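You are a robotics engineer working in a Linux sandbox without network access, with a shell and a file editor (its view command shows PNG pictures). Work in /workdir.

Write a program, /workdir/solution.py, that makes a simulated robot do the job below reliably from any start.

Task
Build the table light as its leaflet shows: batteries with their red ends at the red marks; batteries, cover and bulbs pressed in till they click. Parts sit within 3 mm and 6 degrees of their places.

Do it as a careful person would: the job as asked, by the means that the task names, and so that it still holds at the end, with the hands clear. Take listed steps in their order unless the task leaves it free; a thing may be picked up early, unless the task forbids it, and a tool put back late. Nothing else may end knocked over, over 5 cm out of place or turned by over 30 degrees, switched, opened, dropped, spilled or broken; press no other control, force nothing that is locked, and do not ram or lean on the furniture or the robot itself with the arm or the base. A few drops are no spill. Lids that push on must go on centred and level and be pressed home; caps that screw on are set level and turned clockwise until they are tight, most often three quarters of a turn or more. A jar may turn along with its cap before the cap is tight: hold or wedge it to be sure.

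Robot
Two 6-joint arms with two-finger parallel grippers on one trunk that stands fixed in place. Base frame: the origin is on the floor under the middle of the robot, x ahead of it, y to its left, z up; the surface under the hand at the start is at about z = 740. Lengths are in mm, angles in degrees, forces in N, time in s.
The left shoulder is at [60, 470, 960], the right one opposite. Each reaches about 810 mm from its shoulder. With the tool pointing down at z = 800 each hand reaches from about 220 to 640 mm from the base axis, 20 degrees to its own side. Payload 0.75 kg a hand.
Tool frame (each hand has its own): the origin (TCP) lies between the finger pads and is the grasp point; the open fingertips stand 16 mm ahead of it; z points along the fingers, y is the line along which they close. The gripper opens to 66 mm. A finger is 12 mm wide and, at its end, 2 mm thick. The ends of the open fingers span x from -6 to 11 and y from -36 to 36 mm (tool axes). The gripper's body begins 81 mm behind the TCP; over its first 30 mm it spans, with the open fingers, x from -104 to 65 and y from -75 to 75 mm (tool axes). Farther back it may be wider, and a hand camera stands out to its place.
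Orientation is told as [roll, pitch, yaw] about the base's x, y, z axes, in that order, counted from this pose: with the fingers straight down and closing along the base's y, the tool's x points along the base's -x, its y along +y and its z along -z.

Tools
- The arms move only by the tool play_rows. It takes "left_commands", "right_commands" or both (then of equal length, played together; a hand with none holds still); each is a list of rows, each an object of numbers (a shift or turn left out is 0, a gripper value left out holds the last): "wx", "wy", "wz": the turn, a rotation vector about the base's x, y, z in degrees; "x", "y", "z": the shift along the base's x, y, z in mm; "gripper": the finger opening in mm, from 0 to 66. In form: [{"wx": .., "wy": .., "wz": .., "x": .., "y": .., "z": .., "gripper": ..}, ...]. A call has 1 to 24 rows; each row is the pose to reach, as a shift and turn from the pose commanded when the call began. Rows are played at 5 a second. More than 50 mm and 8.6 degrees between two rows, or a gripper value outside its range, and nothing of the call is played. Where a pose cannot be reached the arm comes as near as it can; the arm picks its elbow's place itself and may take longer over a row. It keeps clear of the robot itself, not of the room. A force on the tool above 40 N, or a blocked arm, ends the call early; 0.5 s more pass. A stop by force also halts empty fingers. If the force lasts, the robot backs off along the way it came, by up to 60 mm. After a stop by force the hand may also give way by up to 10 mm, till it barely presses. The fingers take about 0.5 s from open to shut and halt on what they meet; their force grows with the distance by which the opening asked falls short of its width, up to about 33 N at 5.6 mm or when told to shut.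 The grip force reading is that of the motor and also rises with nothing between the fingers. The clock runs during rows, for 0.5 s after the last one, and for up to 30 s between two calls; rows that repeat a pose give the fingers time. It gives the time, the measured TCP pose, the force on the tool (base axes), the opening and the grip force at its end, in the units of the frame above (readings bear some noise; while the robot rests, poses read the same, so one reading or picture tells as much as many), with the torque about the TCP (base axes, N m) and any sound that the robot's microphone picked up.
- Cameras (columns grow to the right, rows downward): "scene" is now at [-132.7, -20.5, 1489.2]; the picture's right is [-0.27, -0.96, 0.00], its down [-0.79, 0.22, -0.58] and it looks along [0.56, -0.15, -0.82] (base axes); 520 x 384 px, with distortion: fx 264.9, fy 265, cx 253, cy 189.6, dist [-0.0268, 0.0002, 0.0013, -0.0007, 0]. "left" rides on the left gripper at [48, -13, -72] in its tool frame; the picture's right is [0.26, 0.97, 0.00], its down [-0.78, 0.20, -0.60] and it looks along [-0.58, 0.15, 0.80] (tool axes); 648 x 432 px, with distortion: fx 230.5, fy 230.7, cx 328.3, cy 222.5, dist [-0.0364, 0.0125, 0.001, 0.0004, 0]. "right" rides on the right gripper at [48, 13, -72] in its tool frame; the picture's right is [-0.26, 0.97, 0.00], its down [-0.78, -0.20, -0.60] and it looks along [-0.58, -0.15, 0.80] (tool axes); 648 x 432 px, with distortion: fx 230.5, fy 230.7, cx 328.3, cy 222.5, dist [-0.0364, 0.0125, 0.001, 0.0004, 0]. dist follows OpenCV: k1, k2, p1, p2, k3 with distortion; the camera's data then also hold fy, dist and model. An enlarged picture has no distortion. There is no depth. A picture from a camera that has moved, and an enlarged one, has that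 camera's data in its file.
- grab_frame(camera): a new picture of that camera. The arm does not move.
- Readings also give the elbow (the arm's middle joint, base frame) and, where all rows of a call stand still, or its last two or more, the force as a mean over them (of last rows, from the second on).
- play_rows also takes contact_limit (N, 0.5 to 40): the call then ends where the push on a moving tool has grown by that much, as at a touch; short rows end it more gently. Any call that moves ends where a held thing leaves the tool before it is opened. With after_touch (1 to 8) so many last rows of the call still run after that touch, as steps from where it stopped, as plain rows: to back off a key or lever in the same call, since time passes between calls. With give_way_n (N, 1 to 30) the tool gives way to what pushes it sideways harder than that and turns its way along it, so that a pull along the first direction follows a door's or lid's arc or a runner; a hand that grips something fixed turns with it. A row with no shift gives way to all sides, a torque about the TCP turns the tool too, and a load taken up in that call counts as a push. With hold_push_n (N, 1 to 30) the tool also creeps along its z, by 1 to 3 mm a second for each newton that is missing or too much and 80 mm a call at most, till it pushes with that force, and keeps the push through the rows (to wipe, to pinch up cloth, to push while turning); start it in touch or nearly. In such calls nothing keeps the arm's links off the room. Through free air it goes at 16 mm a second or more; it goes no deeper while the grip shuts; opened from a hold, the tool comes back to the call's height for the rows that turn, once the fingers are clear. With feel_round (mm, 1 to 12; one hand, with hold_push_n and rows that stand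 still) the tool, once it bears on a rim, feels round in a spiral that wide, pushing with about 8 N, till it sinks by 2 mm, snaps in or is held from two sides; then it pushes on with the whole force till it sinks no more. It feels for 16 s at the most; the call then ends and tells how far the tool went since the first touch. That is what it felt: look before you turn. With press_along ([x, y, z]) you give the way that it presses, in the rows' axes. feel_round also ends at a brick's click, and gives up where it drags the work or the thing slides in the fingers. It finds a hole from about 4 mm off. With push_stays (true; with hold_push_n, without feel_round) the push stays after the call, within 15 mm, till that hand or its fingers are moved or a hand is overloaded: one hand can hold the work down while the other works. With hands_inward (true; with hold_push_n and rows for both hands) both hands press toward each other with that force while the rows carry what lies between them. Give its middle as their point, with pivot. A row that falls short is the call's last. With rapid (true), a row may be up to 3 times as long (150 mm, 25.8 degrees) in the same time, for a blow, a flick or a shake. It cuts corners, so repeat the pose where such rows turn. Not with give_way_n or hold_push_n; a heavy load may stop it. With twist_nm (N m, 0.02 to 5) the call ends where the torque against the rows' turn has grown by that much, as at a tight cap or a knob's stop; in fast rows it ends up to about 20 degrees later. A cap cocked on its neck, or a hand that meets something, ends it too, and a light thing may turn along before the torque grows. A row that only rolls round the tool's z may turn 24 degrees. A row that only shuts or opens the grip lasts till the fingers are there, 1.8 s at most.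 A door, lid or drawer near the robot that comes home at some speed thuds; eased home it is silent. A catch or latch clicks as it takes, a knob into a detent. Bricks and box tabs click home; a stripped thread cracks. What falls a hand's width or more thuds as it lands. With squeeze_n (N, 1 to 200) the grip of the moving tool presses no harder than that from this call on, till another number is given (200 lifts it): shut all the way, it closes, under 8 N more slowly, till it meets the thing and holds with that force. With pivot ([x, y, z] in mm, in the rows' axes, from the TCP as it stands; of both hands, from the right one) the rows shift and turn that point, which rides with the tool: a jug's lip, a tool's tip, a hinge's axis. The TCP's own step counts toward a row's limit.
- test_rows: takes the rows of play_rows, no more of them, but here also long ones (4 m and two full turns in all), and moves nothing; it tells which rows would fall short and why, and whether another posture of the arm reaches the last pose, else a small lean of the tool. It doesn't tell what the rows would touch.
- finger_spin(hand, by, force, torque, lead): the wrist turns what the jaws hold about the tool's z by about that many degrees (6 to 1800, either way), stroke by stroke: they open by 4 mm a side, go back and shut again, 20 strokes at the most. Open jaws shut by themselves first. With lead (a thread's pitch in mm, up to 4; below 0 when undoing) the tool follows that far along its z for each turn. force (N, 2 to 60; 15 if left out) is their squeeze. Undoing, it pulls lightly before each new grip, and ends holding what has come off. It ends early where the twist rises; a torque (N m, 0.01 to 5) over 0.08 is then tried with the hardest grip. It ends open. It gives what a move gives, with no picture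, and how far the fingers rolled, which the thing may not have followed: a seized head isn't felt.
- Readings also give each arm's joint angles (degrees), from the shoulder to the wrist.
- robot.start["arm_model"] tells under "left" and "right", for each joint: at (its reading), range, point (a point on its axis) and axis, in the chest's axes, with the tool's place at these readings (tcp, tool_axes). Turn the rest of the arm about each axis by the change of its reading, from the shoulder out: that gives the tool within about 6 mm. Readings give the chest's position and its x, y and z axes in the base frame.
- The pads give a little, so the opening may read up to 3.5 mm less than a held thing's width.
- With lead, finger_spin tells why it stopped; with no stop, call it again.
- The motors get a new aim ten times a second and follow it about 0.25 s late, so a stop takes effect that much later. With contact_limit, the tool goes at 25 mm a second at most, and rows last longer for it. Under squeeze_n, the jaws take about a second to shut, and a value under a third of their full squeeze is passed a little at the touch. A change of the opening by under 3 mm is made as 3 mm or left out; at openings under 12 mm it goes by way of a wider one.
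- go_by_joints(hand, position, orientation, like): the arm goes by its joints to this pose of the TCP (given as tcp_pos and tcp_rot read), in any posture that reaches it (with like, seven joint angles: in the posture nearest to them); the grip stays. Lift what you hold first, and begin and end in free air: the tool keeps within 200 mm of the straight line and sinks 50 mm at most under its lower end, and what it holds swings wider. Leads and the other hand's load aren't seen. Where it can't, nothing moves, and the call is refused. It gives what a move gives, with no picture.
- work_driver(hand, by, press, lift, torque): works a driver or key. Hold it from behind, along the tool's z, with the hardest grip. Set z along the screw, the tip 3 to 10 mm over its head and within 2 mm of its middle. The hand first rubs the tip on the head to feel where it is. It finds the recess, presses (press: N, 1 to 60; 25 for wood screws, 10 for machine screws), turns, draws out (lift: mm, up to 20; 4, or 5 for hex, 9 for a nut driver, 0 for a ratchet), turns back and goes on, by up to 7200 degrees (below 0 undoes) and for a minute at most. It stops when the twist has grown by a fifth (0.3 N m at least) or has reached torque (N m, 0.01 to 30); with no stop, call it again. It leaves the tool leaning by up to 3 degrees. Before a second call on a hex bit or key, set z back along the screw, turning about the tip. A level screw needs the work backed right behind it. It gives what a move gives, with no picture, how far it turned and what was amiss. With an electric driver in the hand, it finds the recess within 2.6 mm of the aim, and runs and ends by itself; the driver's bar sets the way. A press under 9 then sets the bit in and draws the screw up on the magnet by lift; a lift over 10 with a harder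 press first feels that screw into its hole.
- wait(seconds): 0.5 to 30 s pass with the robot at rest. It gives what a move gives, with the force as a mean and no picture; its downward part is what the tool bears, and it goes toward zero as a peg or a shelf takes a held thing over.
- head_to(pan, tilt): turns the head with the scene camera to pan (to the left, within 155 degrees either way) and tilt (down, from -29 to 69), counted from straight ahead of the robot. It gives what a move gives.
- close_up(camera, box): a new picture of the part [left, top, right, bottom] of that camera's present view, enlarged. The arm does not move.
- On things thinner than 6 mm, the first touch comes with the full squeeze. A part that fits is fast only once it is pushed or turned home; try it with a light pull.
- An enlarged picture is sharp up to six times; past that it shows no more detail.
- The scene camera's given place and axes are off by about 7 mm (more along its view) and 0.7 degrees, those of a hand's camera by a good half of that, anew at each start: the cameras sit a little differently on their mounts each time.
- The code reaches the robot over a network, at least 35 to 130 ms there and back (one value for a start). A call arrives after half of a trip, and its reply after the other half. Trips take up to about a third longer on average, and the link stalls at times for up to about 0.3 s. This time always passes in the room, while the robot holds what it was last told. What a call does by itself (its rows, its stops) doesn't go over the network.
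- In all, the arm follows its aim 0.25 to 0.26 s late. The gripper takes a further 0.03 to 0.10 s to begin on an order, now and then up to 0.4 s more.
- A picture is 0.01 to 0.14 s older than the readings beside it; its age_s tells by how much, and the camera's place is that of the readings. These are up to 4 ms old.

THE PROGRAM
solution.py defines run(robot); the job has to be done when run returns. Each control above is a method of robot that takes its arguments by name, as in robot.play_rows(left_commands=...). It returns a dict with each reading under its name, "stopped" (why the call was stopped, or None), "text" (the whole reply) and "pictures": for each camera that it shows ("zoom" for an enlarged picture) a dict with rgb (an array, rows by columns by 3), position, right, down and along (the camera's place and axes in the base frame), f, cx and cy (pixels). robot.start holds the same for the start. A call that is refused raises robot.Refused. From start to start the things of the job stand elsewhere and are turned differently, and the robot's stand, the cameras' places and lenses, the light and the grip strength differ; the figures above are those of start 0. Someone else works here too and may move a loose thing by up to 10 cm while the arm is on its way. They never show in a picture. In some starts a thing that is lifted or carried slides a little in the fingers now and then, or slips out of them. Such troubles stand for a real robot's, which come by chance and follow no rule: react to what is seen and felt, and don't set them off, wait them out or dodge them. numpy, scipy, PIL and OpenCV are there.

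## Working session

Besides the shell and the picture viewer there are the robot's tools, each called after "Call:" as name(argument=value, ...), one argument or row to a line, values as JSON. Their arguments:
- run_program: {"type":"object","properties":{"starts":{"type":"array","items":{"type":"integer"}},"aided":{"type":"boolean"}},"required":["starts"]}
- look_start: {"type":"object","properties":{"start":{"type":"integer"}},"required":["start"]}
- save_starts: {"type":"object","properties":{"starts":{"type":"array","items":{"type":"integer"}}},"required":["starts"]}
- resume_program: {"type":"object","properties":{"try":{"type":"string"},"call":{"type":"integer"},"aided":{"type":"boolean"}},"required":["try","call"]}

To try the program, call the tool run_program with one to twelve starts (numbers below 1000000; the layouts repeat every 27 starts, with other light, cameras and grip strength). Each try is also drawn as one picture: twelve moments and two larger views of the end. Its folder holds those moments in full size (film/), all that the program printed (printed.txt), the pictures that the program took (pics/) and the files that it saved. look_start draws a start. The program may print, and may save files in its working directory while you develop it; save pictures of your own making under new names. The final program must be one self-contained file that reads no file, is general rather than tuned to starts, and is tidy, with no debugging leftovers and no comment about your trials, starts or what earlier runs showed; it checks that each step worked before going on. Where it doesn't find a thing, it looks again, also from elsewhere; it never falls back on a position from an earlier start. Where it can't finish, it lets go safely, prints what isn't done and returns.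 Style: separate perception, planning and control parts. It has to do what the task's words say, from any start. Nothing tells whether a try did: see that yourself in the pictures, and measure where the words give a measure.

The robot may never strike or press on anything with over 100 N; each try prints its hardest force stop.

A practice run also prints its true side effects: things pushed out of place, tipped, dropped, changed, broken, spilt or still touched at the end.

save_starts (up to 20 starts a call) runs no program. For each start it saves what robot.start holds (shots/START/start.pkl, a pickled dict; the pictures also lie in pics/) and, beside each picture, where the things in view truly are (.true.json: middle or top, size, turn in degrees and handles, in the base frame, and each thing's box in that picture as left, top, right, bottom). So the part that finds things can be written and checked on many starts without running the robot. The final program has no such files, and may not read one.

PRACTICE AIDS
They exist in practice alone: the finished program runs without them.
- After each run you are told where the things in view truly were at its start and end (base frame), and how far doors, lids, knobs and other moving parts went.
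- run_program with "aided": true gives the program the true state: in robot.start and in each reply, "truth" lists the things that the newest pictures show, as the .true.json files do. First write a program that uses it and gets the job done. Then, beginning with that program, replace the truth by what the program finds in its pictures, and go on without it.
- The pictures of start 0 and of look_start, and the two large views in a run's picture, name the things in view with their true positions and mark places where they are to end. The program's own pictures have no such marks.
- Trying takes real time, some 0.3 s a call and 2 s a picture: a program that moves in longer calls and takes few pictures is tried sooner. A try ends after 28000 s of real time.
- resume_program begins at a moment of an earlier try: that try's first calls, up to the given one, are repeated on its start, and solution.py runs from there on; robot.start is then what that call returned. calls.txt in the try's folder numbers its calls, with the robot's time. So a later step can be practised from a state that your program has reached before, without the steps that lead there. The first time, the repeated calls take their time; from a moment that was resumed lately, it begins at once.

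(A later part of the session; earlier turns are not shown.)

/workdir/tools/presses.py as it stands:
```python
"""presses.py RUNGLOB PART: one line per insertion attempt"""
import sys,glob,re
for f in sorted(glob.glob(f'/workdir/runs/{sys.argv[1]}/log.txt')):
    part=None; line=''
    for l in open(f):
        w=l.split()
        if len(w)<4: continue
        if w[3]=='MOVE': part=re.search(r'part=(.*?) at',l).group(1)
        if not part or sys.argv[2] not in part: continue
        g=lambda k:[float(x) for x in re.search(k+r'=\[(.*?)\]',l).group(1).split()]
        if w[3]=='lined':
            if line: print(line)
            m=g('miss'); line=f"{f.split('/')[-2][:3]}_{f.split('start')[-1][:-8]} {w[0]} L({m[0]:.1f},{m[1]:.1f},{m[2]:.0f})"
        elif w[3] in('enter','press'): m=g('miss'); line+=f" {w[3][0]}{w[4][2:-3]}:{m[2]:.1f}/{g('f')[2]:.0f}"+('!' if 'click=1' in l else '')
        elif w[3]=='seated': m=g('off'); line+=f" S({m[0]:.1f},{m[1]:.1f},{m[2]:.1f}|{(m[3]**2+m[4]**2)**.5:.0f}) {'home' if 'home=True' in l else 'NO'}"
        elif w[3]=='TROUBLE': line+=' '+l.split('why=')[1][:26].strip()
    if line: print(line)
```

```bash
cd /workdir; grep -vE " (held|guide|close|tour|fingers|loose) " runs/028_start4/log.txt | awk '$1>430' | cut -c1-165 | head -120
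```

```text
436 c384 533s grip miss=[0.5 -0.8 1.0 -0.0 0.8 0.3] width=13.70 f=[-7.7 2.6 2.3] ff=27.10
449 c394 548s lined miss=[0.4 -0.0 9.9 0.3 -0.2 -0.1] f=[-4.2 4.3 1.4] q=[46.3 40.2 75.9 53.8 67.9 -105.2]
451 c396 550s enter N=3.00 miss=[2.4 -0.2 3.2 0.5 -0.6 -0.1] f=[-3.6 3.6 0.5] click=0
452 c397 551s press N=6.00 miss=[2.6 -1.5 1.7 0.2 -0.5 0.0] f=[-0.8 0.8 6.4] click=0 w=13.70
453 c398 553s press N=13.00 miss=[1.4 -2.3 0.4 0.2 -0.4 -0.0] f=[-0.7 -0.4 13.4] click=0 w=13.70
454 c399 554s press N=19.00 miss=[1.5 -2.2 0.4 0.1 -0.2 -0.2] f=[-2.6 2.5 20.6] click=0 w=13.70
455 c400 556s press N=24.00 miss=[1.3 -1.5 -2.3 0.3 -0.0 -0.3] f=[-0.6 0.8 24] click=0 w=13.70
459 c402 557s seated off=[3.1 4.9 1.2 4.7 -2.9 -0.1] home=True f=[-1.5 2.3 0.5]
467 c412 570s top N=8.00 off=[-1.6 3.5 -6.3 0.9 -0.5 0.3] f=[-0.4 0.3 1.0] click=0 w=0.00
468 c413 571s top N=20.00 off=[-4.1 10.2 -27.8 3.3 -0.1 -0.5] f=[1.1 -0.8 1.4] click=0 w=0.00
469 c414 573s top N=29.00 off=[-6.5 13.9 -37 4.4 0.4 -0.8] f=[-1.9 3.9 9.6] click=0 w=0.00
474 c421 582s grip miss=[0.9 -0.7 1.3 0.0 -0.4 -0.8] width=13.40 f=[-2.7 2.6 1.0] ff=26.50
478 c423 585s TROUBLE why=bulb: no click here, so it is tried elsewhere
493 c434 602s lined miss=[0.2 0.1 9.3 0.4 0.8 -0.4] f=[0.0 -5.3 0.3] q=[79.1 51.5 54.2 -44.2 73.6 94.5]
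495 c436 604s enter N=3.00 miss=[3.3 -0.3 9.2 -0.1 -0.3 -0.2] f=[0.6 -2.1 5.9] click=0
496 c437 606s enter N=7.00 miss=[3.2 -0.4 9.1 -0.1 -0.2 -0.3] f=[1.2 -1.8 11.2] click=0
497 c438 610s enter N=5.00 miss=[1.8 1.4 9.2 0.1 0.2 0.1] f=[-1.7 7.9 7.0] click=0
501 c440 611s seated off=[3.6 2.2 9.4 -0.3 0.0 -0.0] home=False f=[-0.1 1.7 -1.7]
512 c447 618s lined miss=[0.1 -0.2 9.6 -1.0 0.7 -0.1] f=[-0.9 10.1 0.5] q=[79.2 51.3 54.4 -44 73.6 95.2]
514 c449 620s enter N=3.00 miss=[-0.5 2.1 2.6 -0.9 0.6 0.0] f=[0.4 2.6 2.0] click=0
515 c450 622s press N=6.00 miss=[-0.5 0.9 2.5 -1.2 0.6 -0.1] f=[-1.8 3.5 6.1] click=0 w=13.40
516 c451 623s press N=13.00 miss=[-1.2 0.2 2.1 -1.1 0.4 0.0] f=[-1.6 4.3 12.8] click=0 w=13.50
517 c452 624s heard what=snap
518 c452 624s press N=19.00 miss=[-1.9 -0.2 1.0 -1.1 0.5 -0.1] f=[-0.2 -1.3 19.4] click=1 w=13.40
519 c455 629s MOVE part=bulb at=[431 337 756] arm=left cost=1.15 to=[322 -23 844] seat=True
523 c457 637s inspect d=[0.3 -0.2 -1.0 4.5 -3.0 1.5] over=0.57 grip=[0.0 -62 0.0] w=15.00 open=27.00 cost=1.32
529 c462 644s grip miss=[2.5 -0.4 4.1 0.4 -0.0 0.8] width=26.40 f=[1.0 0.4 12.3] ff=0.10
531 c464 647s MOVE part=bulb at=[526 149 755] arm=left cost=1.61 to=[322 -23 844] seat=True
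535 c466 654s inspect d=[0.1 -0.2 -0.2 -0.9 -1.3 0.0] over=0.46 grip=[0.0 -55 0.0] w=15.00 open=27.00 cost=1.70
542 c473 663s grip miss=[0.4 0.1 1.1 -0.3 -0.3 0.7] width=13.60 f=[-2.5 1.1 4.0] ff=26.40
558 c486 680s lined miss=[-0.4 -0.1 9.8 -0.6 -0.8 -0.2] f=[3.0 -2.5 1.6] q=[46.3 39.5 78.2 56.2 66.1 -107.8]
560 c488 682s enter N=3.00 miss=[0.7 0.2 4.2 -0.2 -0.9 -0.0] f=[-3.5 3.1 1.2] click=0
561 c489 684s press N=6.00 miss=[-0.3 -1.3 1.6 -0.4 -0.7 -0.0] f=[-2.8 3.0 6.8] click=0 w=13.60
562 c490 685s press N=13.00 miss=[-0.4 -1.6 0.8 -0.4 -0.7 -0.2] f=[-2.3 1.7 14.0] click=0 w=13.60
563 c491 687s press N=19.00 miss=[-0.4 -1.5 0.8 -0.4 -0.5 -0.2] f=[-1.8 3.0 20.3] click=0 w=13.60
564 c492 688s press N=24.00 miss=[0.3 -1.5 0.5 -0.4 -0.8 -0.1] f=[0.9 0.2 23.8] click=0 w=13.60
568 c494 690s seated off=[2.6 3.5 0.8 3.4 -3.0 -0.0] home=True f=[0.7 -1.5 -1.4]
574 c502 700s top N=8.00 off=[-0.8 0.5 -0.6 -1.2 -1.0 -0.1] f=[0.1 0.1 11.3] click=0 w=12.10
575 c503 702s top N=20.00 off=[-0.5 0.7 -0.5 -1.2 -1.0 0.0] f=[-3.9 2.9 23.3] click=0 w=12.00
576 c504 703s top N=29.00 off=[-0.5 0.8 -0.5 -1.2 -0.9 0.0] f=[-2.6 1.9 33.6] click=0 w=12.00
582 c512 713s grip miss=[-0.5 -0.1 -0.1 -0.9 -1.2 -0.3] width=13.60 f=[-1.8 2.1 1.9] ff=27.30
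586 c514 716s TROUBLE why=bulb: no click here, so it is tried elsewhere
604 c527 730s lined miss=[1.0 -0.9 10.1 -0.6 -0.6 -0.8] f=[3.0 -2.1 0.0] q=[43.4 34.5 88.5 51.7 62.1 -112.4]
606 c529 732s enter N=3.00 miss=[-1.3 1.2 1.5 -0.6 -0.7 -0.8] f=[-2.4 2.3 2.8] click=0
607 c530 734s press N=6.00 miss=[0.2 -0.1 1.3 -1.0 -0.9 -0.5] f=[0.4 0.1 10.1] click=0 w=13.60
608 c531 735s press N=13.00 miss=[-0.1 0.4 1.1 -1.0 -0.7 -0.5] f=[0.3 1.1 17.6] click=0 w=13.60
609 c532 737s press N=19.00 miss=[0.3 0.6 0.3 -0.9 -0.7 -0.4] f=[-1.4 0.2 24] click=0 w=13.60
610 c533 738s press N=24.00 miss=[-0.7 4.1 -10.3 0.1 -0.4 -0.7] f=[2.3 -1.6 20.4] click=0 w=11.90
614 c535 739s seated off=[5.3 9.3 -8.1 11.1 -5.1 0.6] home=False f=[-1.2 0.2 0.5]
626 c543 750s lined miss=[-0.1 0.3 9.1 -1.0 -0.8 0.3] f=[0.7 -0.2 2.9] q=[40.7 38 89.3 62.4 67.1 -122.3]
628 c545 752s enter N=3.00 miss=[-2.1 1.8 0.2 -0.9 -0.6 -0.1] f=[0.9 -0.6 1.1] click=0
629 c546 754s press N=6.00 miss=[-2.7 1.2 -0.9 -1.0 -0.2 0.1] f=[-2.6 2.6 9.3] click=0 w=11.90
630 c547 755s press N=13.00 miss=[-2.9 0.6 -0.9 -1.2 -0.1 0.1] f=[-2.0 1.8 17.2] click=0 w=11.90
631 c548 756s press N=19.00 miss=[-3.1 0.4 -1.0 -1.2 -0.0 -0.1] f=[-3.8 2.1 21.9] click=0 w=11.90
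632 c549 758s press N=24.00 miss=[-3.2 1.5 -5.4 -1.0 -0.2 -0.4] f=[0.4 -3.1 23.1] click=0 w=11.80
636 c551 759s seated off=[-3.8 1.5 -7.3 -1.8 0.9 0.0] home=True f=[4.4 -4.7 1.1]
637 c552 762s TROUBLE why=bulb: no click here, so it is tried elsewhere
648 c558 769s lined miss=[-0.4 -0.1 10.3 -0.2 0.5 -0.1] f=[-0.4 1.5 2.7] q=[35.8 36.2 96.5 61.1 67.6 -127.7]
650 c560 771s enter N=3.00 miss=[-0.3 0.3 2.1 -0.0 0.5 -0.0] f=[0.6 -0.2 1.6] click=0
651 c561 773s press N=6.00 miss=[-0.2 1.7 -5.1 0.4 0.3 0.1] f=[0.1 -1.3 1.3] click=0 w=11.80
655 c563 774s seated off=[2.9 5.4 -6.6 3.1 -2.5 0.0] home=True f=[-2.6 2.3 1.0]
656 c564 776s heard what=thud
661 c570 784s top N=8.00 off=[-3.3 4.1 -11.0 0.5 -0.9 -0.1] f=[0.8 -0.9 1.4] click=0 w=0.00
662 c571 785s top N=20.00 off=[-3.8 5.4 -14.6 0.7 -0.9 -0.3] f=[1.9 0.4 14.0] click=0 w=0.00
663 c572 787s top N=29.00 off=[-6.9 9.4 -23 1.7 -0.4 -1.0] f=[1.7 -0.3 16.8] click=0 w=0.00
669 c580 797s grip miss=[-0.5 -0.7 -0.2 -0.6 -1.9 0.6] width=0.00 f=[-0.3 -0.3 1.9] ff=20.90
670 c582 800s TROUBLE why=the grip missed
671 c582 800s MOVE part=bulb at=[431 337 755] arm=left cost=2.23 to=[320 -24 844] seat=True
675 c584 809s inspect d=[-0.2 -0.4 -0.2 1.3 -0.9 0.4] over=0.35 grip=[0.0 60 0.0] w=15.00 open=21.00 cost=2.30
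687 c596 823s grip miss=[0.8 -0.5 3.1 0.6 1.1 0.5] width=13.60 f=[-0.2 -0.2 0.7] ff=27.20
706 c610 842s lined miss=[0.0 0.5 6.1 -0.1 -0.6 0.4] f=[0.6 -0.5 1.9] q=[43.2 43.6 80.3 68.8 68.9 60]
708 c612 844s enter N=3.00 miss=[0.2 0.5 3.6 0.0 -0.6 0.5] f=[-3.3 3.7 6.4] click=0
709 c613 846s press N=6.00 miss=[0.1 -0.4 3.6 -0.3 -0.6 0.6] f=[-2.5 2.4 11.6] click=0 w=13.60
710 c614 847s press N=13.00 miss=[0.3 -0.3 2.4 -0.3 -0.3 0.7] f=[-1.2 2.3 18.1] click=0 w=13.50
711 c615 848s press N=19.00 miss=[0.3 0.2 1.8 -0.3 -0.3 0.7] f=[2.9 -1.2 24.1] click=0 w=13.60
712 c616 850s press N=24.00 miss=[0.5 4.8 -12.8 1.3 -0.5 0.4] f=[4.8 -3.1 21.9] click=0 w=11.80
716 c618 851s seated off=[-0.9 3.0 -12.8 -2.4 2.1 -0.0] home=True f=[-0.2 0.1 0.6]
717 c619 854s TROUBLE why=bulb: no click here, so it is tried elsewhere
718 c620 857s heard what=thud
729 c625 861s lined miss=[0.3 -0.2 9.5 0.1 1.2 -0.1] f=[-4.3 3.2 1.8] q=[38.3 41.6 87.3 67.2 71.2 55.1]
731 c627 864s enter N=3.00 miss=[0.3 0.7 3.0 0.3 0.9 -0.3] f=[-2.8 2.6 1.4] click=0
732 c628 865s press N=6.00 miss=[-1.1 2.0 -5.4 0.8 1.2 -0.5] f=[-0.6 0.6 1.4] click=0 w=11.60
736 c630 867s seated off=[-3.3 -2.5 -4.9 -7.9 5.9 -0.2] home=True f=[-0.8 1.3 -1.0]
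737 c631 869s TROUBLE why=bulb: no click here, so it is tried elsewhere
738 c631 869s travel goal=[42 19.0 120 87 34 60] room=2.85 n=1
753 c641 881s lined miss=[0.1 0.4 8.7 -0.2 -0.3 0.4] f=[-0.5 1.8 2.2] q=[41.4 23.5 120.3 94.8 34.6 50.5]
755 c643 884s enter N=3.00 miss=[0.6 -1.0 7.8 -0.8 -0.5 0.2] f=[-1.5 1.8 7.5] click=0
756 c644 885s enter N=7.00 miss=[0.1 -0.8 6.9 -0.6 -0.5 -0.0] f=[-2.5 1.4 10.3] click=0
757 c645 889s enter N=5.00 miss=[0.8 -0.6 7.1 -0.8 -0.4 -0.0] f=[-0.8 1.0 8.5] click=0
761 c647 891s seated off=[0.7 0.5 7.3 -1.0 -0.3 -0.0] home=False f=[1.4 -0.6 -1.7]
768 c651 895s TROUBLE why=stem: not found where it was
769 c663 904s base share=0.72 place=[353.9 -29.7 82.3]
770 c663 904s check name=stem share=0.13 n=182
771 c663 904s travel goal=[44 18.0 125 112 30 45] room=2.79 n=1
784 c672 920s lined miss=[0.3 -0.1 8.5 -0.3 -0.5 -0.3] f=[0.3 -0.1 2.3] q=[44.5 22.9 125.5 120.4 32.1 34.2]
786 c674 922s enter N=3.00 miss=[-0.4 1.0 1.9 0.2 -0.4 -0.4] f=[-0.2 -0.9 1.1] click=0
787 c675 924s press N=6.00 miss=[-1.3 2.8 -5.1 0.6 -0.0 -0.2] f=[0.7 -0.7 1.5] click=0 w=11.60
791 c677 925s seated off=[-3.5 11.7 -6.9 10.8 2.2 0.0] home=False f=[-1.5 1.7 -0.7]
795 c679 928s TROUBLE why=stem: not found where it was
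left_tcp_pos: [289.3, 390.0, 1233.9]
left_tcp_rot: [0.5, -27.5, -20.1]
left_ft_force: [1.2, -0.8, 2.8]
left_wrist_torque: [0.08, 0.07, 0.01]
left_width: 0.0
left_finger_force: 21.4
left_joint angles: [19.3, -30.6, 0.0, 87.8, -0.2, 95.4, -0.8]
left_elbow: [-35.9, 503.9, 1249.1]
right_tcp_pos: [203.8, -639.7, 1084.2]
right_tcp_rot: [0.0, -0.7, -50.6]
right_ft_force: [-0.4, -0.5, 0.5]
right_wrist_torque: [0.03, 0.03, 0.02]
right_width: 43.1
right_finger_force: 0.1
right_joint angles: [-49.7, -26.1, 0.0, 110.7, -0.1, 94.8, 0.9]
right_elbow: [9.2, -410.1, 1255.8]
left joints allow a turn about the tool's z of: [170.0, -170.0]
chest position: [-0.1, -0.0, 960.0]
chest axes: [[1.0, 0.0, 0.0], [0.0, 1.0, 0.0], [0.0, 0.0, 1.0]]
head pan, tilt: [0.0, 51.9]
heard: thud
```

```bash
cd /workdir; ls runs/028_start4/dbg | tr '\n' ' ' | cut -c200-; awk '($1>=440 && $1<=477)' runs/028_start4/log.txt | grep -E "held|guide|close" | cut -c1-150; python3 tools/presses.py '028*' bulb | cut -c1-175
```

```text
38_tour.pkl 0041_tour.pkl 0044_tour.pkl 0047_tour.pkl 0050_tour.pkl 0054_dragfrom.pkl 0076_held.pkl 0079_held.pkl 0082_held.pkl 0108_held.pkl 0111_held.pkl 0114_held.pkl 0139_held.pkl 0142_held.pkl 0145_held.pkl 0438_held.pkl 0441_held.pkl 0444_held.pkl 0457_held.pkl 0476_held.pkl 0481_held.pkl 0484_held.pkl 0499_held.pkl 0503_held.pkl 0506_held.pkl 0544_held.pkl 0547_held.pkl 0550_held.pkl 0566_held.pkl 0584_held.pkl 0589_held.pkl 0592_held.pkl 0612_held.pkl 0616_held.pkl 0619_held.pkl 0634_held.pkl 0640_held.pkl 0643_held.pkl 0653_held.pkl 0689_held.pkl 0692_held.pkl 0695_held.pkl 0714_held.pkl 0721_held.pkl 0724_held.pkl 0734_held.pkl 0741_held.pkl 0744_held.pkl 0759_held.pkl 0763_held.pkl 0766_held.pkl 0774_held.pkl 0777_held.pkl 0789_held.pkl 0793_held.pkl data.pkl 
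441 c389 542s held share=0.72 n=72 d=[-0.1 -0.1 1.1 0.1 -2.3 0.0] w=13.70
442 c389 542s guide share=0.78 n=145 d=[-0.7 -1.0 -0.1 -0.5 0.5 0.0]
444 c391 544s held share=0.90 n=68 d=[-0.3 0.1 0.7 -0.7 -4.5 0.2] w=13.70
445 c391 544s guide share=0.77 n=147 d=[0.6 0.6 0.1 -0.3 0.3 0.0]
448 c394 548s close k=2 off=[0.4 -0.0 -0.1]
457 c402 557s held share=0.85 n=61 d=[-0.9 -0.3 -4.8 1.6 5.8 -0.3] w=13.70
458 c402 557s guide share=0.83 n=123 d=[0.7 -0.9 0.4 0.9 0.9 -0.0]
466 c410 567s close k=6 off=[-0.1 -0.5 0.6]
473 c420 581s close k=3 off=[0.6 -0.5 1.2]
476 c422 582s held share=0.88 n=58 d=[-0.7 -0.1 0.8 0.8 -1.1 -0.1] w=13.40
477 c422 582s guide share=0.82 n=125 d=[1.1 -1.2 0.3 0.8 1.2 0.0]
028_10 479 L(-1.7,-0.4,10) e3:1.1/3 p6:0.9/9 p13:0.6/15 p19:0.6/22 p24:0.5/26 S(-0.1,2.0,0.4|0) home bulb: no click here, so it
028_10 508 L(0.8,1.5,9) e3:2.0/3 p6:1.8/9 p13:0.6/17!
028_10 549 L(-0.7,0.0,9) e3:2.0/3 p6:2.2/10 p13:1.6/16 p19:1.0/24!
028_10 589 L(-1.1,-0.8,7) e3:3.9/2 p6:3.4/8 p13:3.3/17 p19:2.2/21!
028_10 651 L(-0.6,0.1,8) e3:8.5/1 e7:2.9/4 p6:2.8/2 p13:2.4/11 p19:2.2/18 p24:1.4/23!
028_10 713 L(-0.5,-0.2,10) e3:9.4/-0 e7:8.0/2 e5:7.0/0 S(1.0,1.8,6.7|3) NO
028_10 736 L(0.0,-0.4,10) e3:3.5/2 p6:1.9/8 p13:1.7/16 p19:0.6/20!
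028_11 495 L(0.2,-0.4,8) e3:1.2/2 p6:0.6/9 p13:0.4/15 p19:0.5/21 p24:-1.6/25 S(0.9,2.7,0.3|1) home bulb: no click here, so it
028_11 517 L(-0.3,0.2,10) e3:0.7/3 p6:0.8/7 p13:0.5/16 p19:0.4/23 p24:-0.2/26 S(0.7,3.7,0.3|3) home bulb: no click here, so it
028_11 539 L(-0.4,0.3,11) e3:2.0/3 p6:1.9/8 p13:0.2/14!
028_11 571 L(-0.4,-0.5,10) e3:1.1/2 p6:1.0/8 p13:0.5/16 p19:0.1/20 p24:-1.0/24 S(1.2,2.7,0.4|1) home bulb: no click here, so it
028_11 600 L(-1.1,1.0,8) e3:3.4/-0 p6:1.3/4 p13:1.0/9 p19:0.5/16 p24:0.1/21 S(0.1,4.2,0.5|4) home bulb: no click here, so it
028_11 623 L(0.2,0.4,10) e3:3.2/2 p6:2.3/9 p13:2.0/17 p19:0.7/23!
028_11 656 L(-0.2,-0.2,10) e3:2.7/2 p6:0.5/8 p13:0.4/16 p19:0.3/22 p24:-1.4/26 S(0.7,2.4,0.4|1) home bulb: no click here, so it
028_11 680 L(-0.2,0.1,8) e3:2.0/4 p6:1.8/8 p13:1.5/16 p19:0.4/22!
028_11 714 L(-0.7,-0.1,11) e3:8.4/2 e7:8.3/8 e5:8.3/6 S(-0.3,4.0,8.4|5) NO
028_11 735 L(0.2,-0.0,8) e3:2.2/2 p6:2.0/8 p13:1.9/16 p19:0.6/22!
028_11 769 L(0.0,-0.4,9) e3:1.7/2 p6:1.4/9 p13:0.9/17 p19:-0.3/21!
028_13 561 L(0.2,0.2,10) e3:2.6/3 p6:2.3/8 p13:2.1/15 p19:2.1/21 p24:0.9/26!
028_13 596 L(0.3,-0.4,10) e3:1.1/3 p6:1.0/8 p13:0.5/16 p19:0.5/21 p24:0.4/27 S(-3.0,-0.4,0.4|2) home bulb: no click here, so it
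028_13 619 L(0.4,0.0,8) e3:2.6/5 p6:2.7/11 p13:2.6/18 p19:1.5/23!
028_13 654 L(0.6,0.1,8) e3:2.5/4 p6:2.2/8 p13:2.0/16 p19:1.2/21!
028_13 688 L(-0.3,-0.1,11) e3:2.2/3 p6:2.1/6 p13:2.1/16 p19:1.9/20 p24:0.5/27!
028_13 725 L(0.5,-0.5,9) e3:7.7/-0 e7:5.6/2 e5:2.9/1 p6:2.2/2 p13:1.1/10 p19:0.2/16!
028_14 457 L(0.0,-0.3,10) e3:2.7/2 p6:2.0/8 p13:1.7/16 p19:0.6/22! the fingers met something
028_14 500 L(-0.3,-0.0,10) e3:1.9/3 p6:1.7/8 p13:1.4/17 p19:0.4/20!
028_14 535 L(0.3,0.6,10) e3:9.3/1 e7:4.3/1 p6:2.4/4 p13:1.9/10 p19:1.6/15 p24:0.4/23!
028_14 568 L(-0.4,0.0,11) e3:3.6/4 p6:3.3/10 p13:3.0/19 p19:2.0/23!
028_14 633 L(-0.3,-0.4,10) e3:2.0/3 p6:1.7/7 p13:1.4/16 p19:-0.0/21!
028_16 452 L(-0.5,-0.2,11) e3:3.1/1 p6:2.4/8 p13:1.9/14 p19:0.9/21!
028_16 485 L(0.4,0.1,9) e3:2.1/3 p6:2.2/6 p13:1.6/14 p19:1.3/20 p24:0.3/27!
028_16 518 L(0.1,0.5,11) e3:1.2/2 p6:0.5/9 p13:0.4/16 p19:0.1/22 p24:-0.8/26 S(0.3,4.1,0.4|4) home bulb: no click here, so it
028_16 547 L(1.4,0.6,7) e3:2.0/4 p6:1.8/9 p13:1.5/18 p19:0.3/22!
028_16 603 L(-0.2,-0.4,10) e3:2.6/5 p6:2.2/11 p13:2.0/17 p19:0.9/23!
028_16 662 L(-0.8,-0.3,9) e3:2.8/2 p6:2.3/7 p13:2.0/15 p19:0.8/22!
028_17 413 L(0.4,-0.0,8) e3:1.2/2 p6:0.8/9 p13:0.6/16 p19:-0.0/19 p24:-2.4/25 S(-1.6,0.1,-0.1|3) home bulb: no click here, so it
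028_17 439 L(-0.5,-0.6,10) e3:2.7/4 p6:2.3/11 p13:2.0/17 p19:1.7/22 p24:0.4/25!
028_17 472 L(0.1,-0.2,10) e3:9.3/0 e7:4.4/2 p6:2.4/2 p13:1.6/10 p19:0.3/16! bulb: not found where it w
028_17 519 L(0.1,-0.6,10) e3:1.1/2 p6:0.6/7 p13:0.4/17 p19:-0.6/21 p24:-4.2/23 S(-0.8,-0.6,0.9|1) home bulb: no click here, so it
028_17 556 L(-0.3,0.3,9) e3:2.1/5 p6:2.3/8 p13:2.0/16 p19:-1.8/18!
028_17 616 L(0.9,-0.3,9) e3:2.4/2 p6:1.9/8 p13:1.5/16 p19:-0.4/20!
028_17 672 L(0.4,0.1,10) e3:2.5/3 p6:2.3/9 p13:1.9/17 p19:-1.1/20!
028_18 451 L(0.1,0.3,10) e3:2.6/3 p6:2.7/9 p13:2.3/18 p19:1.2/22!
028_18 486 L(-0.2,-0.3,10) e3:2.2/2 p6:0.7/8 p13:0.4/16 p19:0.2/21 p24:-4.0/23 S(0.2,-0.4,0.3|2) home bulb: no click here, so it
028_18 515 L(1.3,0.8,11) e3:5.3/2 e7:2.2/3 p6:1.9/6 p13:1.6/11 p19:0.6/18 p24:-0.3/22!
028_18 554 L(-0.2,0.5,9) e3:2.2/2 p6:1.9/8 p13:0.2/17 p19:-0.5/22 p24:-4.7/24 S(2.2,1.4,-6.4|6) home bulb: no click here, so it
028_18 578 L(1.4,0.9,13) e3:-4.1/2 p6:-6.8/8 S(1.6,1.8,-8.5|4) home bulb: no click here, so it
028_18 619 L(-0.2,-0.8,9) e3:2.1/2 p6:-2.2/7 S(-0.6,0.8,-2.3|1) home the grip missed bulb: not found where it w
028_18 722 L(0.2,-0.2,10) e3:2.4/6 p6:2.1/13 p13:1.8/16 p19:0.1/22!
028_18 753 L(0.3,-0.4,8) e3:1.4/6 p6:1.5/10 p13:1.1/15 p19:-0.1/21!
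028_18 846 L(-0.3,0.1,10) e3:2.1/6 p6:2.0/12 p13:1.7/17 p19:0.0/23!
 the fingers met something the fingers met something
028_19 507 L(0.1,-0.2,11) e3:0.6/2 p6:0.5/8 p13:0.4/15 p19:0.0/20 p24:-3.9/22 S(-1.9,-1.6,-4.3|1) home bulb: no click here, so it
028_19 529 L(0.1,0.0,9) e3:1.2/2 p6:0.4/8 p13:0.4/15 p19:0.3/22 p24:-2.4/24 S(-2.2,-0.7,0.2|1) home bulb: no click here, so it
028_19 552 L(0.5,-0.0,11) e3:1.7/5 p6:1.8/10 p13:0.4/16!
028_19 589 L(0.4,1.3,8) e3:1.8/5 p6:1.7/11 p13:1.5/18 p19:-1.1/21!
028_19 629 L(1.1,1.4,9) e3:8.6/8 e7:8.5/12 e5:8.6/10 S(4.1,0.7,10.3|1) NO
028_19 651 L(-0.5,-0.2,10) e3:2.6/3 p6:2.3/8 p13:2.0/15 p19:0.8/21 p24:-3.7/23!
028_19 687 L(-0.7,-0.2,9) e3:1.6/2 p6:0.1/8 p13:0.1/15 p19:-0.2/21 p24:-3.2/22 S(0.6,2.6,-0.5|0) home bulb: no click here, so it
028_19 713 L(0.6,0.1,10) e3:8.0/2 e7:7.9/6 e5:8.4/4 S(-3.2,-1.5,8.2|0) NO
028_19 732 L(0.3,0.5,9) e3:2.7/2 p6:1.5/10 p13:1.4/15 p19:0.2/21!
028_19 766 L(0.5,-0.1,11) e3:2.3/3 p6:1.4/7 p13:1.0/15 p19:-0.2/19!
028_2 430 L(-0.4,-0.6,12) e3:4.9/2 p6:1.1/6 p13:0.7/14 p19:0.7/19 p24:-1.6/23 S(-3.5,-0.2,0.5|4) home bulb: no click here, so it
028_2 458 L(0.5,0.5,10) e3:3.4/0 p6:1.3/2 p13:0.7/10 p19:0.5/18 p24:0.3/22 S(-0.3,1.6,1.8|1) home bulb: no click here, so it
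028_2 503 L(-0.1,0.6,10) e3:2.1/4 p6:2.1/8 p13:0.7/16!
028_2 536 L(0.0,-0.3,9) e3:2.1/3 p6:2.3/8 p13:2.0/17 p19:0.0/21!
028_2 568 L(0.3,0.1,10) e3:4.7/4 p6:4.9/10 p13:4.3/17 p19:3.8/23 p24:-1.0/26! the fingers met something the fingers met something
028_2 631 L(-0.1,0.3,9) e3:1.0/3 p6:0.6/9 p13:0.6/16 p19:0.6/23 p24:-2.8/25 S(-4.0,-0.1,0.6|3) home bulb: no click here, so it
028_2 657 L(-0.2,0.4,11) e3:2.8/2 p6:2.1/7 p13:1.8/17 p19:-0.3/21 p24:-3.2/21!
028_2 694 L(0.1,-0.0,9) e3:2.4/2 p6:2.2/8 p13:1.3/17!
028_21 615 L(0.3,-0.4,11) e3:1.1/1 p6:1.0/6 p13:0.5/12 p19:0.3/19 p24:-2.5/21 S(-3.3,-0.8,0.0|7) home bulb: no click here, so it
028_21 641 L(-0.1,-0.1,10) e3:3.0/-1 p6:1.6/4 p13:1.3/11 p19:0.7/19 p24:0.4/22 S(-2.9,-0.1,0.4|3) home bulb: no click here, so it
028_21 665 L(-0.1,0.5,11) e3:10.6/1 e7:4.3/1 p6:3.0/3 p13:1.8/9 p19:1.4/15 p24:0.4/20!
028_21 704 L(0.3,1.5,9) e3:3.5/2 p6:0.5/6 p13:-0.0/12 p19:-0.3/20 p24:-3.8/23 S(-0.6,-0.2,0.2|1) home bulb: no click here, so it
028_21 733 L(0.7,2.5,8) e3:1.5/4 p6:1.0/9 p13:0.5/16 p19:-0.4/21!
028_21 772 L(-0.2,-0.1,10) e3:0.6/4 p6:0.4/8 p13:0.1/16 p19:-0.4/21 p24:-3.8/26 S(-0.8,0.3,0.3|1) home bulb: no click here, so it
028_21 795 L(-0.0,0.4,10) e3:1.7/3 p6:1.5/8 p13:1.1/15 p19:0.1/21!
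028_21 825 L(-0.2,0.4,11) e3:2.0/2 p6:0.6/7 p13:0.1/15 p19:-0.1/20 p24:-7.0/21 S(-0.3,0.3,-4.3|4) home bulb: no click here, so it
028_21 847 L(0.0,0.3,10) e3:1.5/3 p6:1.2/9 p13:1.0/14 p19:-1.0/21!
028_21 899 L(-0.1,0.3,8) e3:6.8/0 e7:3.8/1 p6:2.8/3 p13:1.8/10 p19:0.2/17!
028_4 449 L(0.4,-0.0,10) e3:3.2/0 p6:1.7/6 p13:0.4/13 p19:0.4/21 p24:-2.3/24 S(3.1,4.9,1.2|6) home bulb: no click here, so it
028_4 493 L(0.2,0.1,9) e3:9.2/6 e7:9.1/11 e5:9.2/7 S(3.6,2.2,9.4|0) NO
028_4 512 L(0.1,-0.2,10) e3:2.6/2 p6:2.5/6 p13:2.1/13 p19:1.0/19! the fingers met something
028_4 558 L(-0.4,-0.1,10) e3:4.2/1 p6:1.6/7 p13:0.8/14 p19:0.8/20 p24:0.5/24 S(2.6,3.5,0.8|5) home bulb: no click here, so it
028_4 604 L(1.0,-0.9,10) e3:1.5/3 p6:1.3/10 p13:1.1/18 p19:0.3/24 p24:-10.3/20 S(5.3,9.3,-8.1|12) NO
028_4 626 L(-0.1,0.3,9) e3:0.2/1 p6:-0.9/9 p13:-0.9/17 p19:-1.0/22 p24:-5.4/23 S(-3.8,1.5,-7.3|2) home bulb: no click here, so it
028_4 648 L(-0.4,-0.1,10) e3:2.1/2 p6:-5.1/1 S(2.9,5.4,-6.6|4) home the grip missed
028_4 706 L(0.0,0.5,6) e3:3.6/6 p6:3.6/12 p13:2.4/18 p19:1.8/24 p24:-12.8/22 S(-0.9,3.0,-12.8|3) home bulb: no click here, so it
028_4 729 L(0.3,-0.2,10) e3:3.0/1 p6:-5.4/1 S(-3.3,-2.5,-4.9|10) home bulb: no click here, so it
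028_4 753 L(0.1,0.4,9) e3:7.8/8 e7:6.9/10 e5:7.1/8 S(0.7,0.5,7.3|1) NO stem: not found where it w
028_4 784 L(0.3,-0.1,8) e3:1.9/1 p6:-5.1/2 S(-3.5,11.7,-6.9|11) NO stem: not found where it w
```

```bash
cd /workdir; ls; wc -l src/*.py; cat tools/build.sh
```

```text
__pycache__
exp
pics
runs
shots
solution.py
src
start0
tools
v
    70 src/a_geom.py
   208 src/b_shapes.py
    83 src/c_things.py
   139 src/d_arm.py
   242 src/e_track.py
   125 src/f_calib.py
    99 src/g_eyes.py
   141 src/h_paint.py
   313 src/i_find.py
    73 src/i_gauge.py
   122 src/i_world.py
   136 src/j_room.py
   409 src/k_plan.py
   200 src/m_control.py
   308 src/n_scout.py
   477 src/o_build.py
  3145 total
#!/bin/sh
# build.sh [LIMIT seconds] [state file to resume from] [extra file]: sources + practice harness -> solution.py
cd /workdir; (cat src/*.py; echo "MAXBAD=${MAXBAD:-6}; LIMIT=${1:-2400}; RESUME='$2'"; cat exp/dog.py $3) > solution.py; python3 -m py_compile solution.py
```

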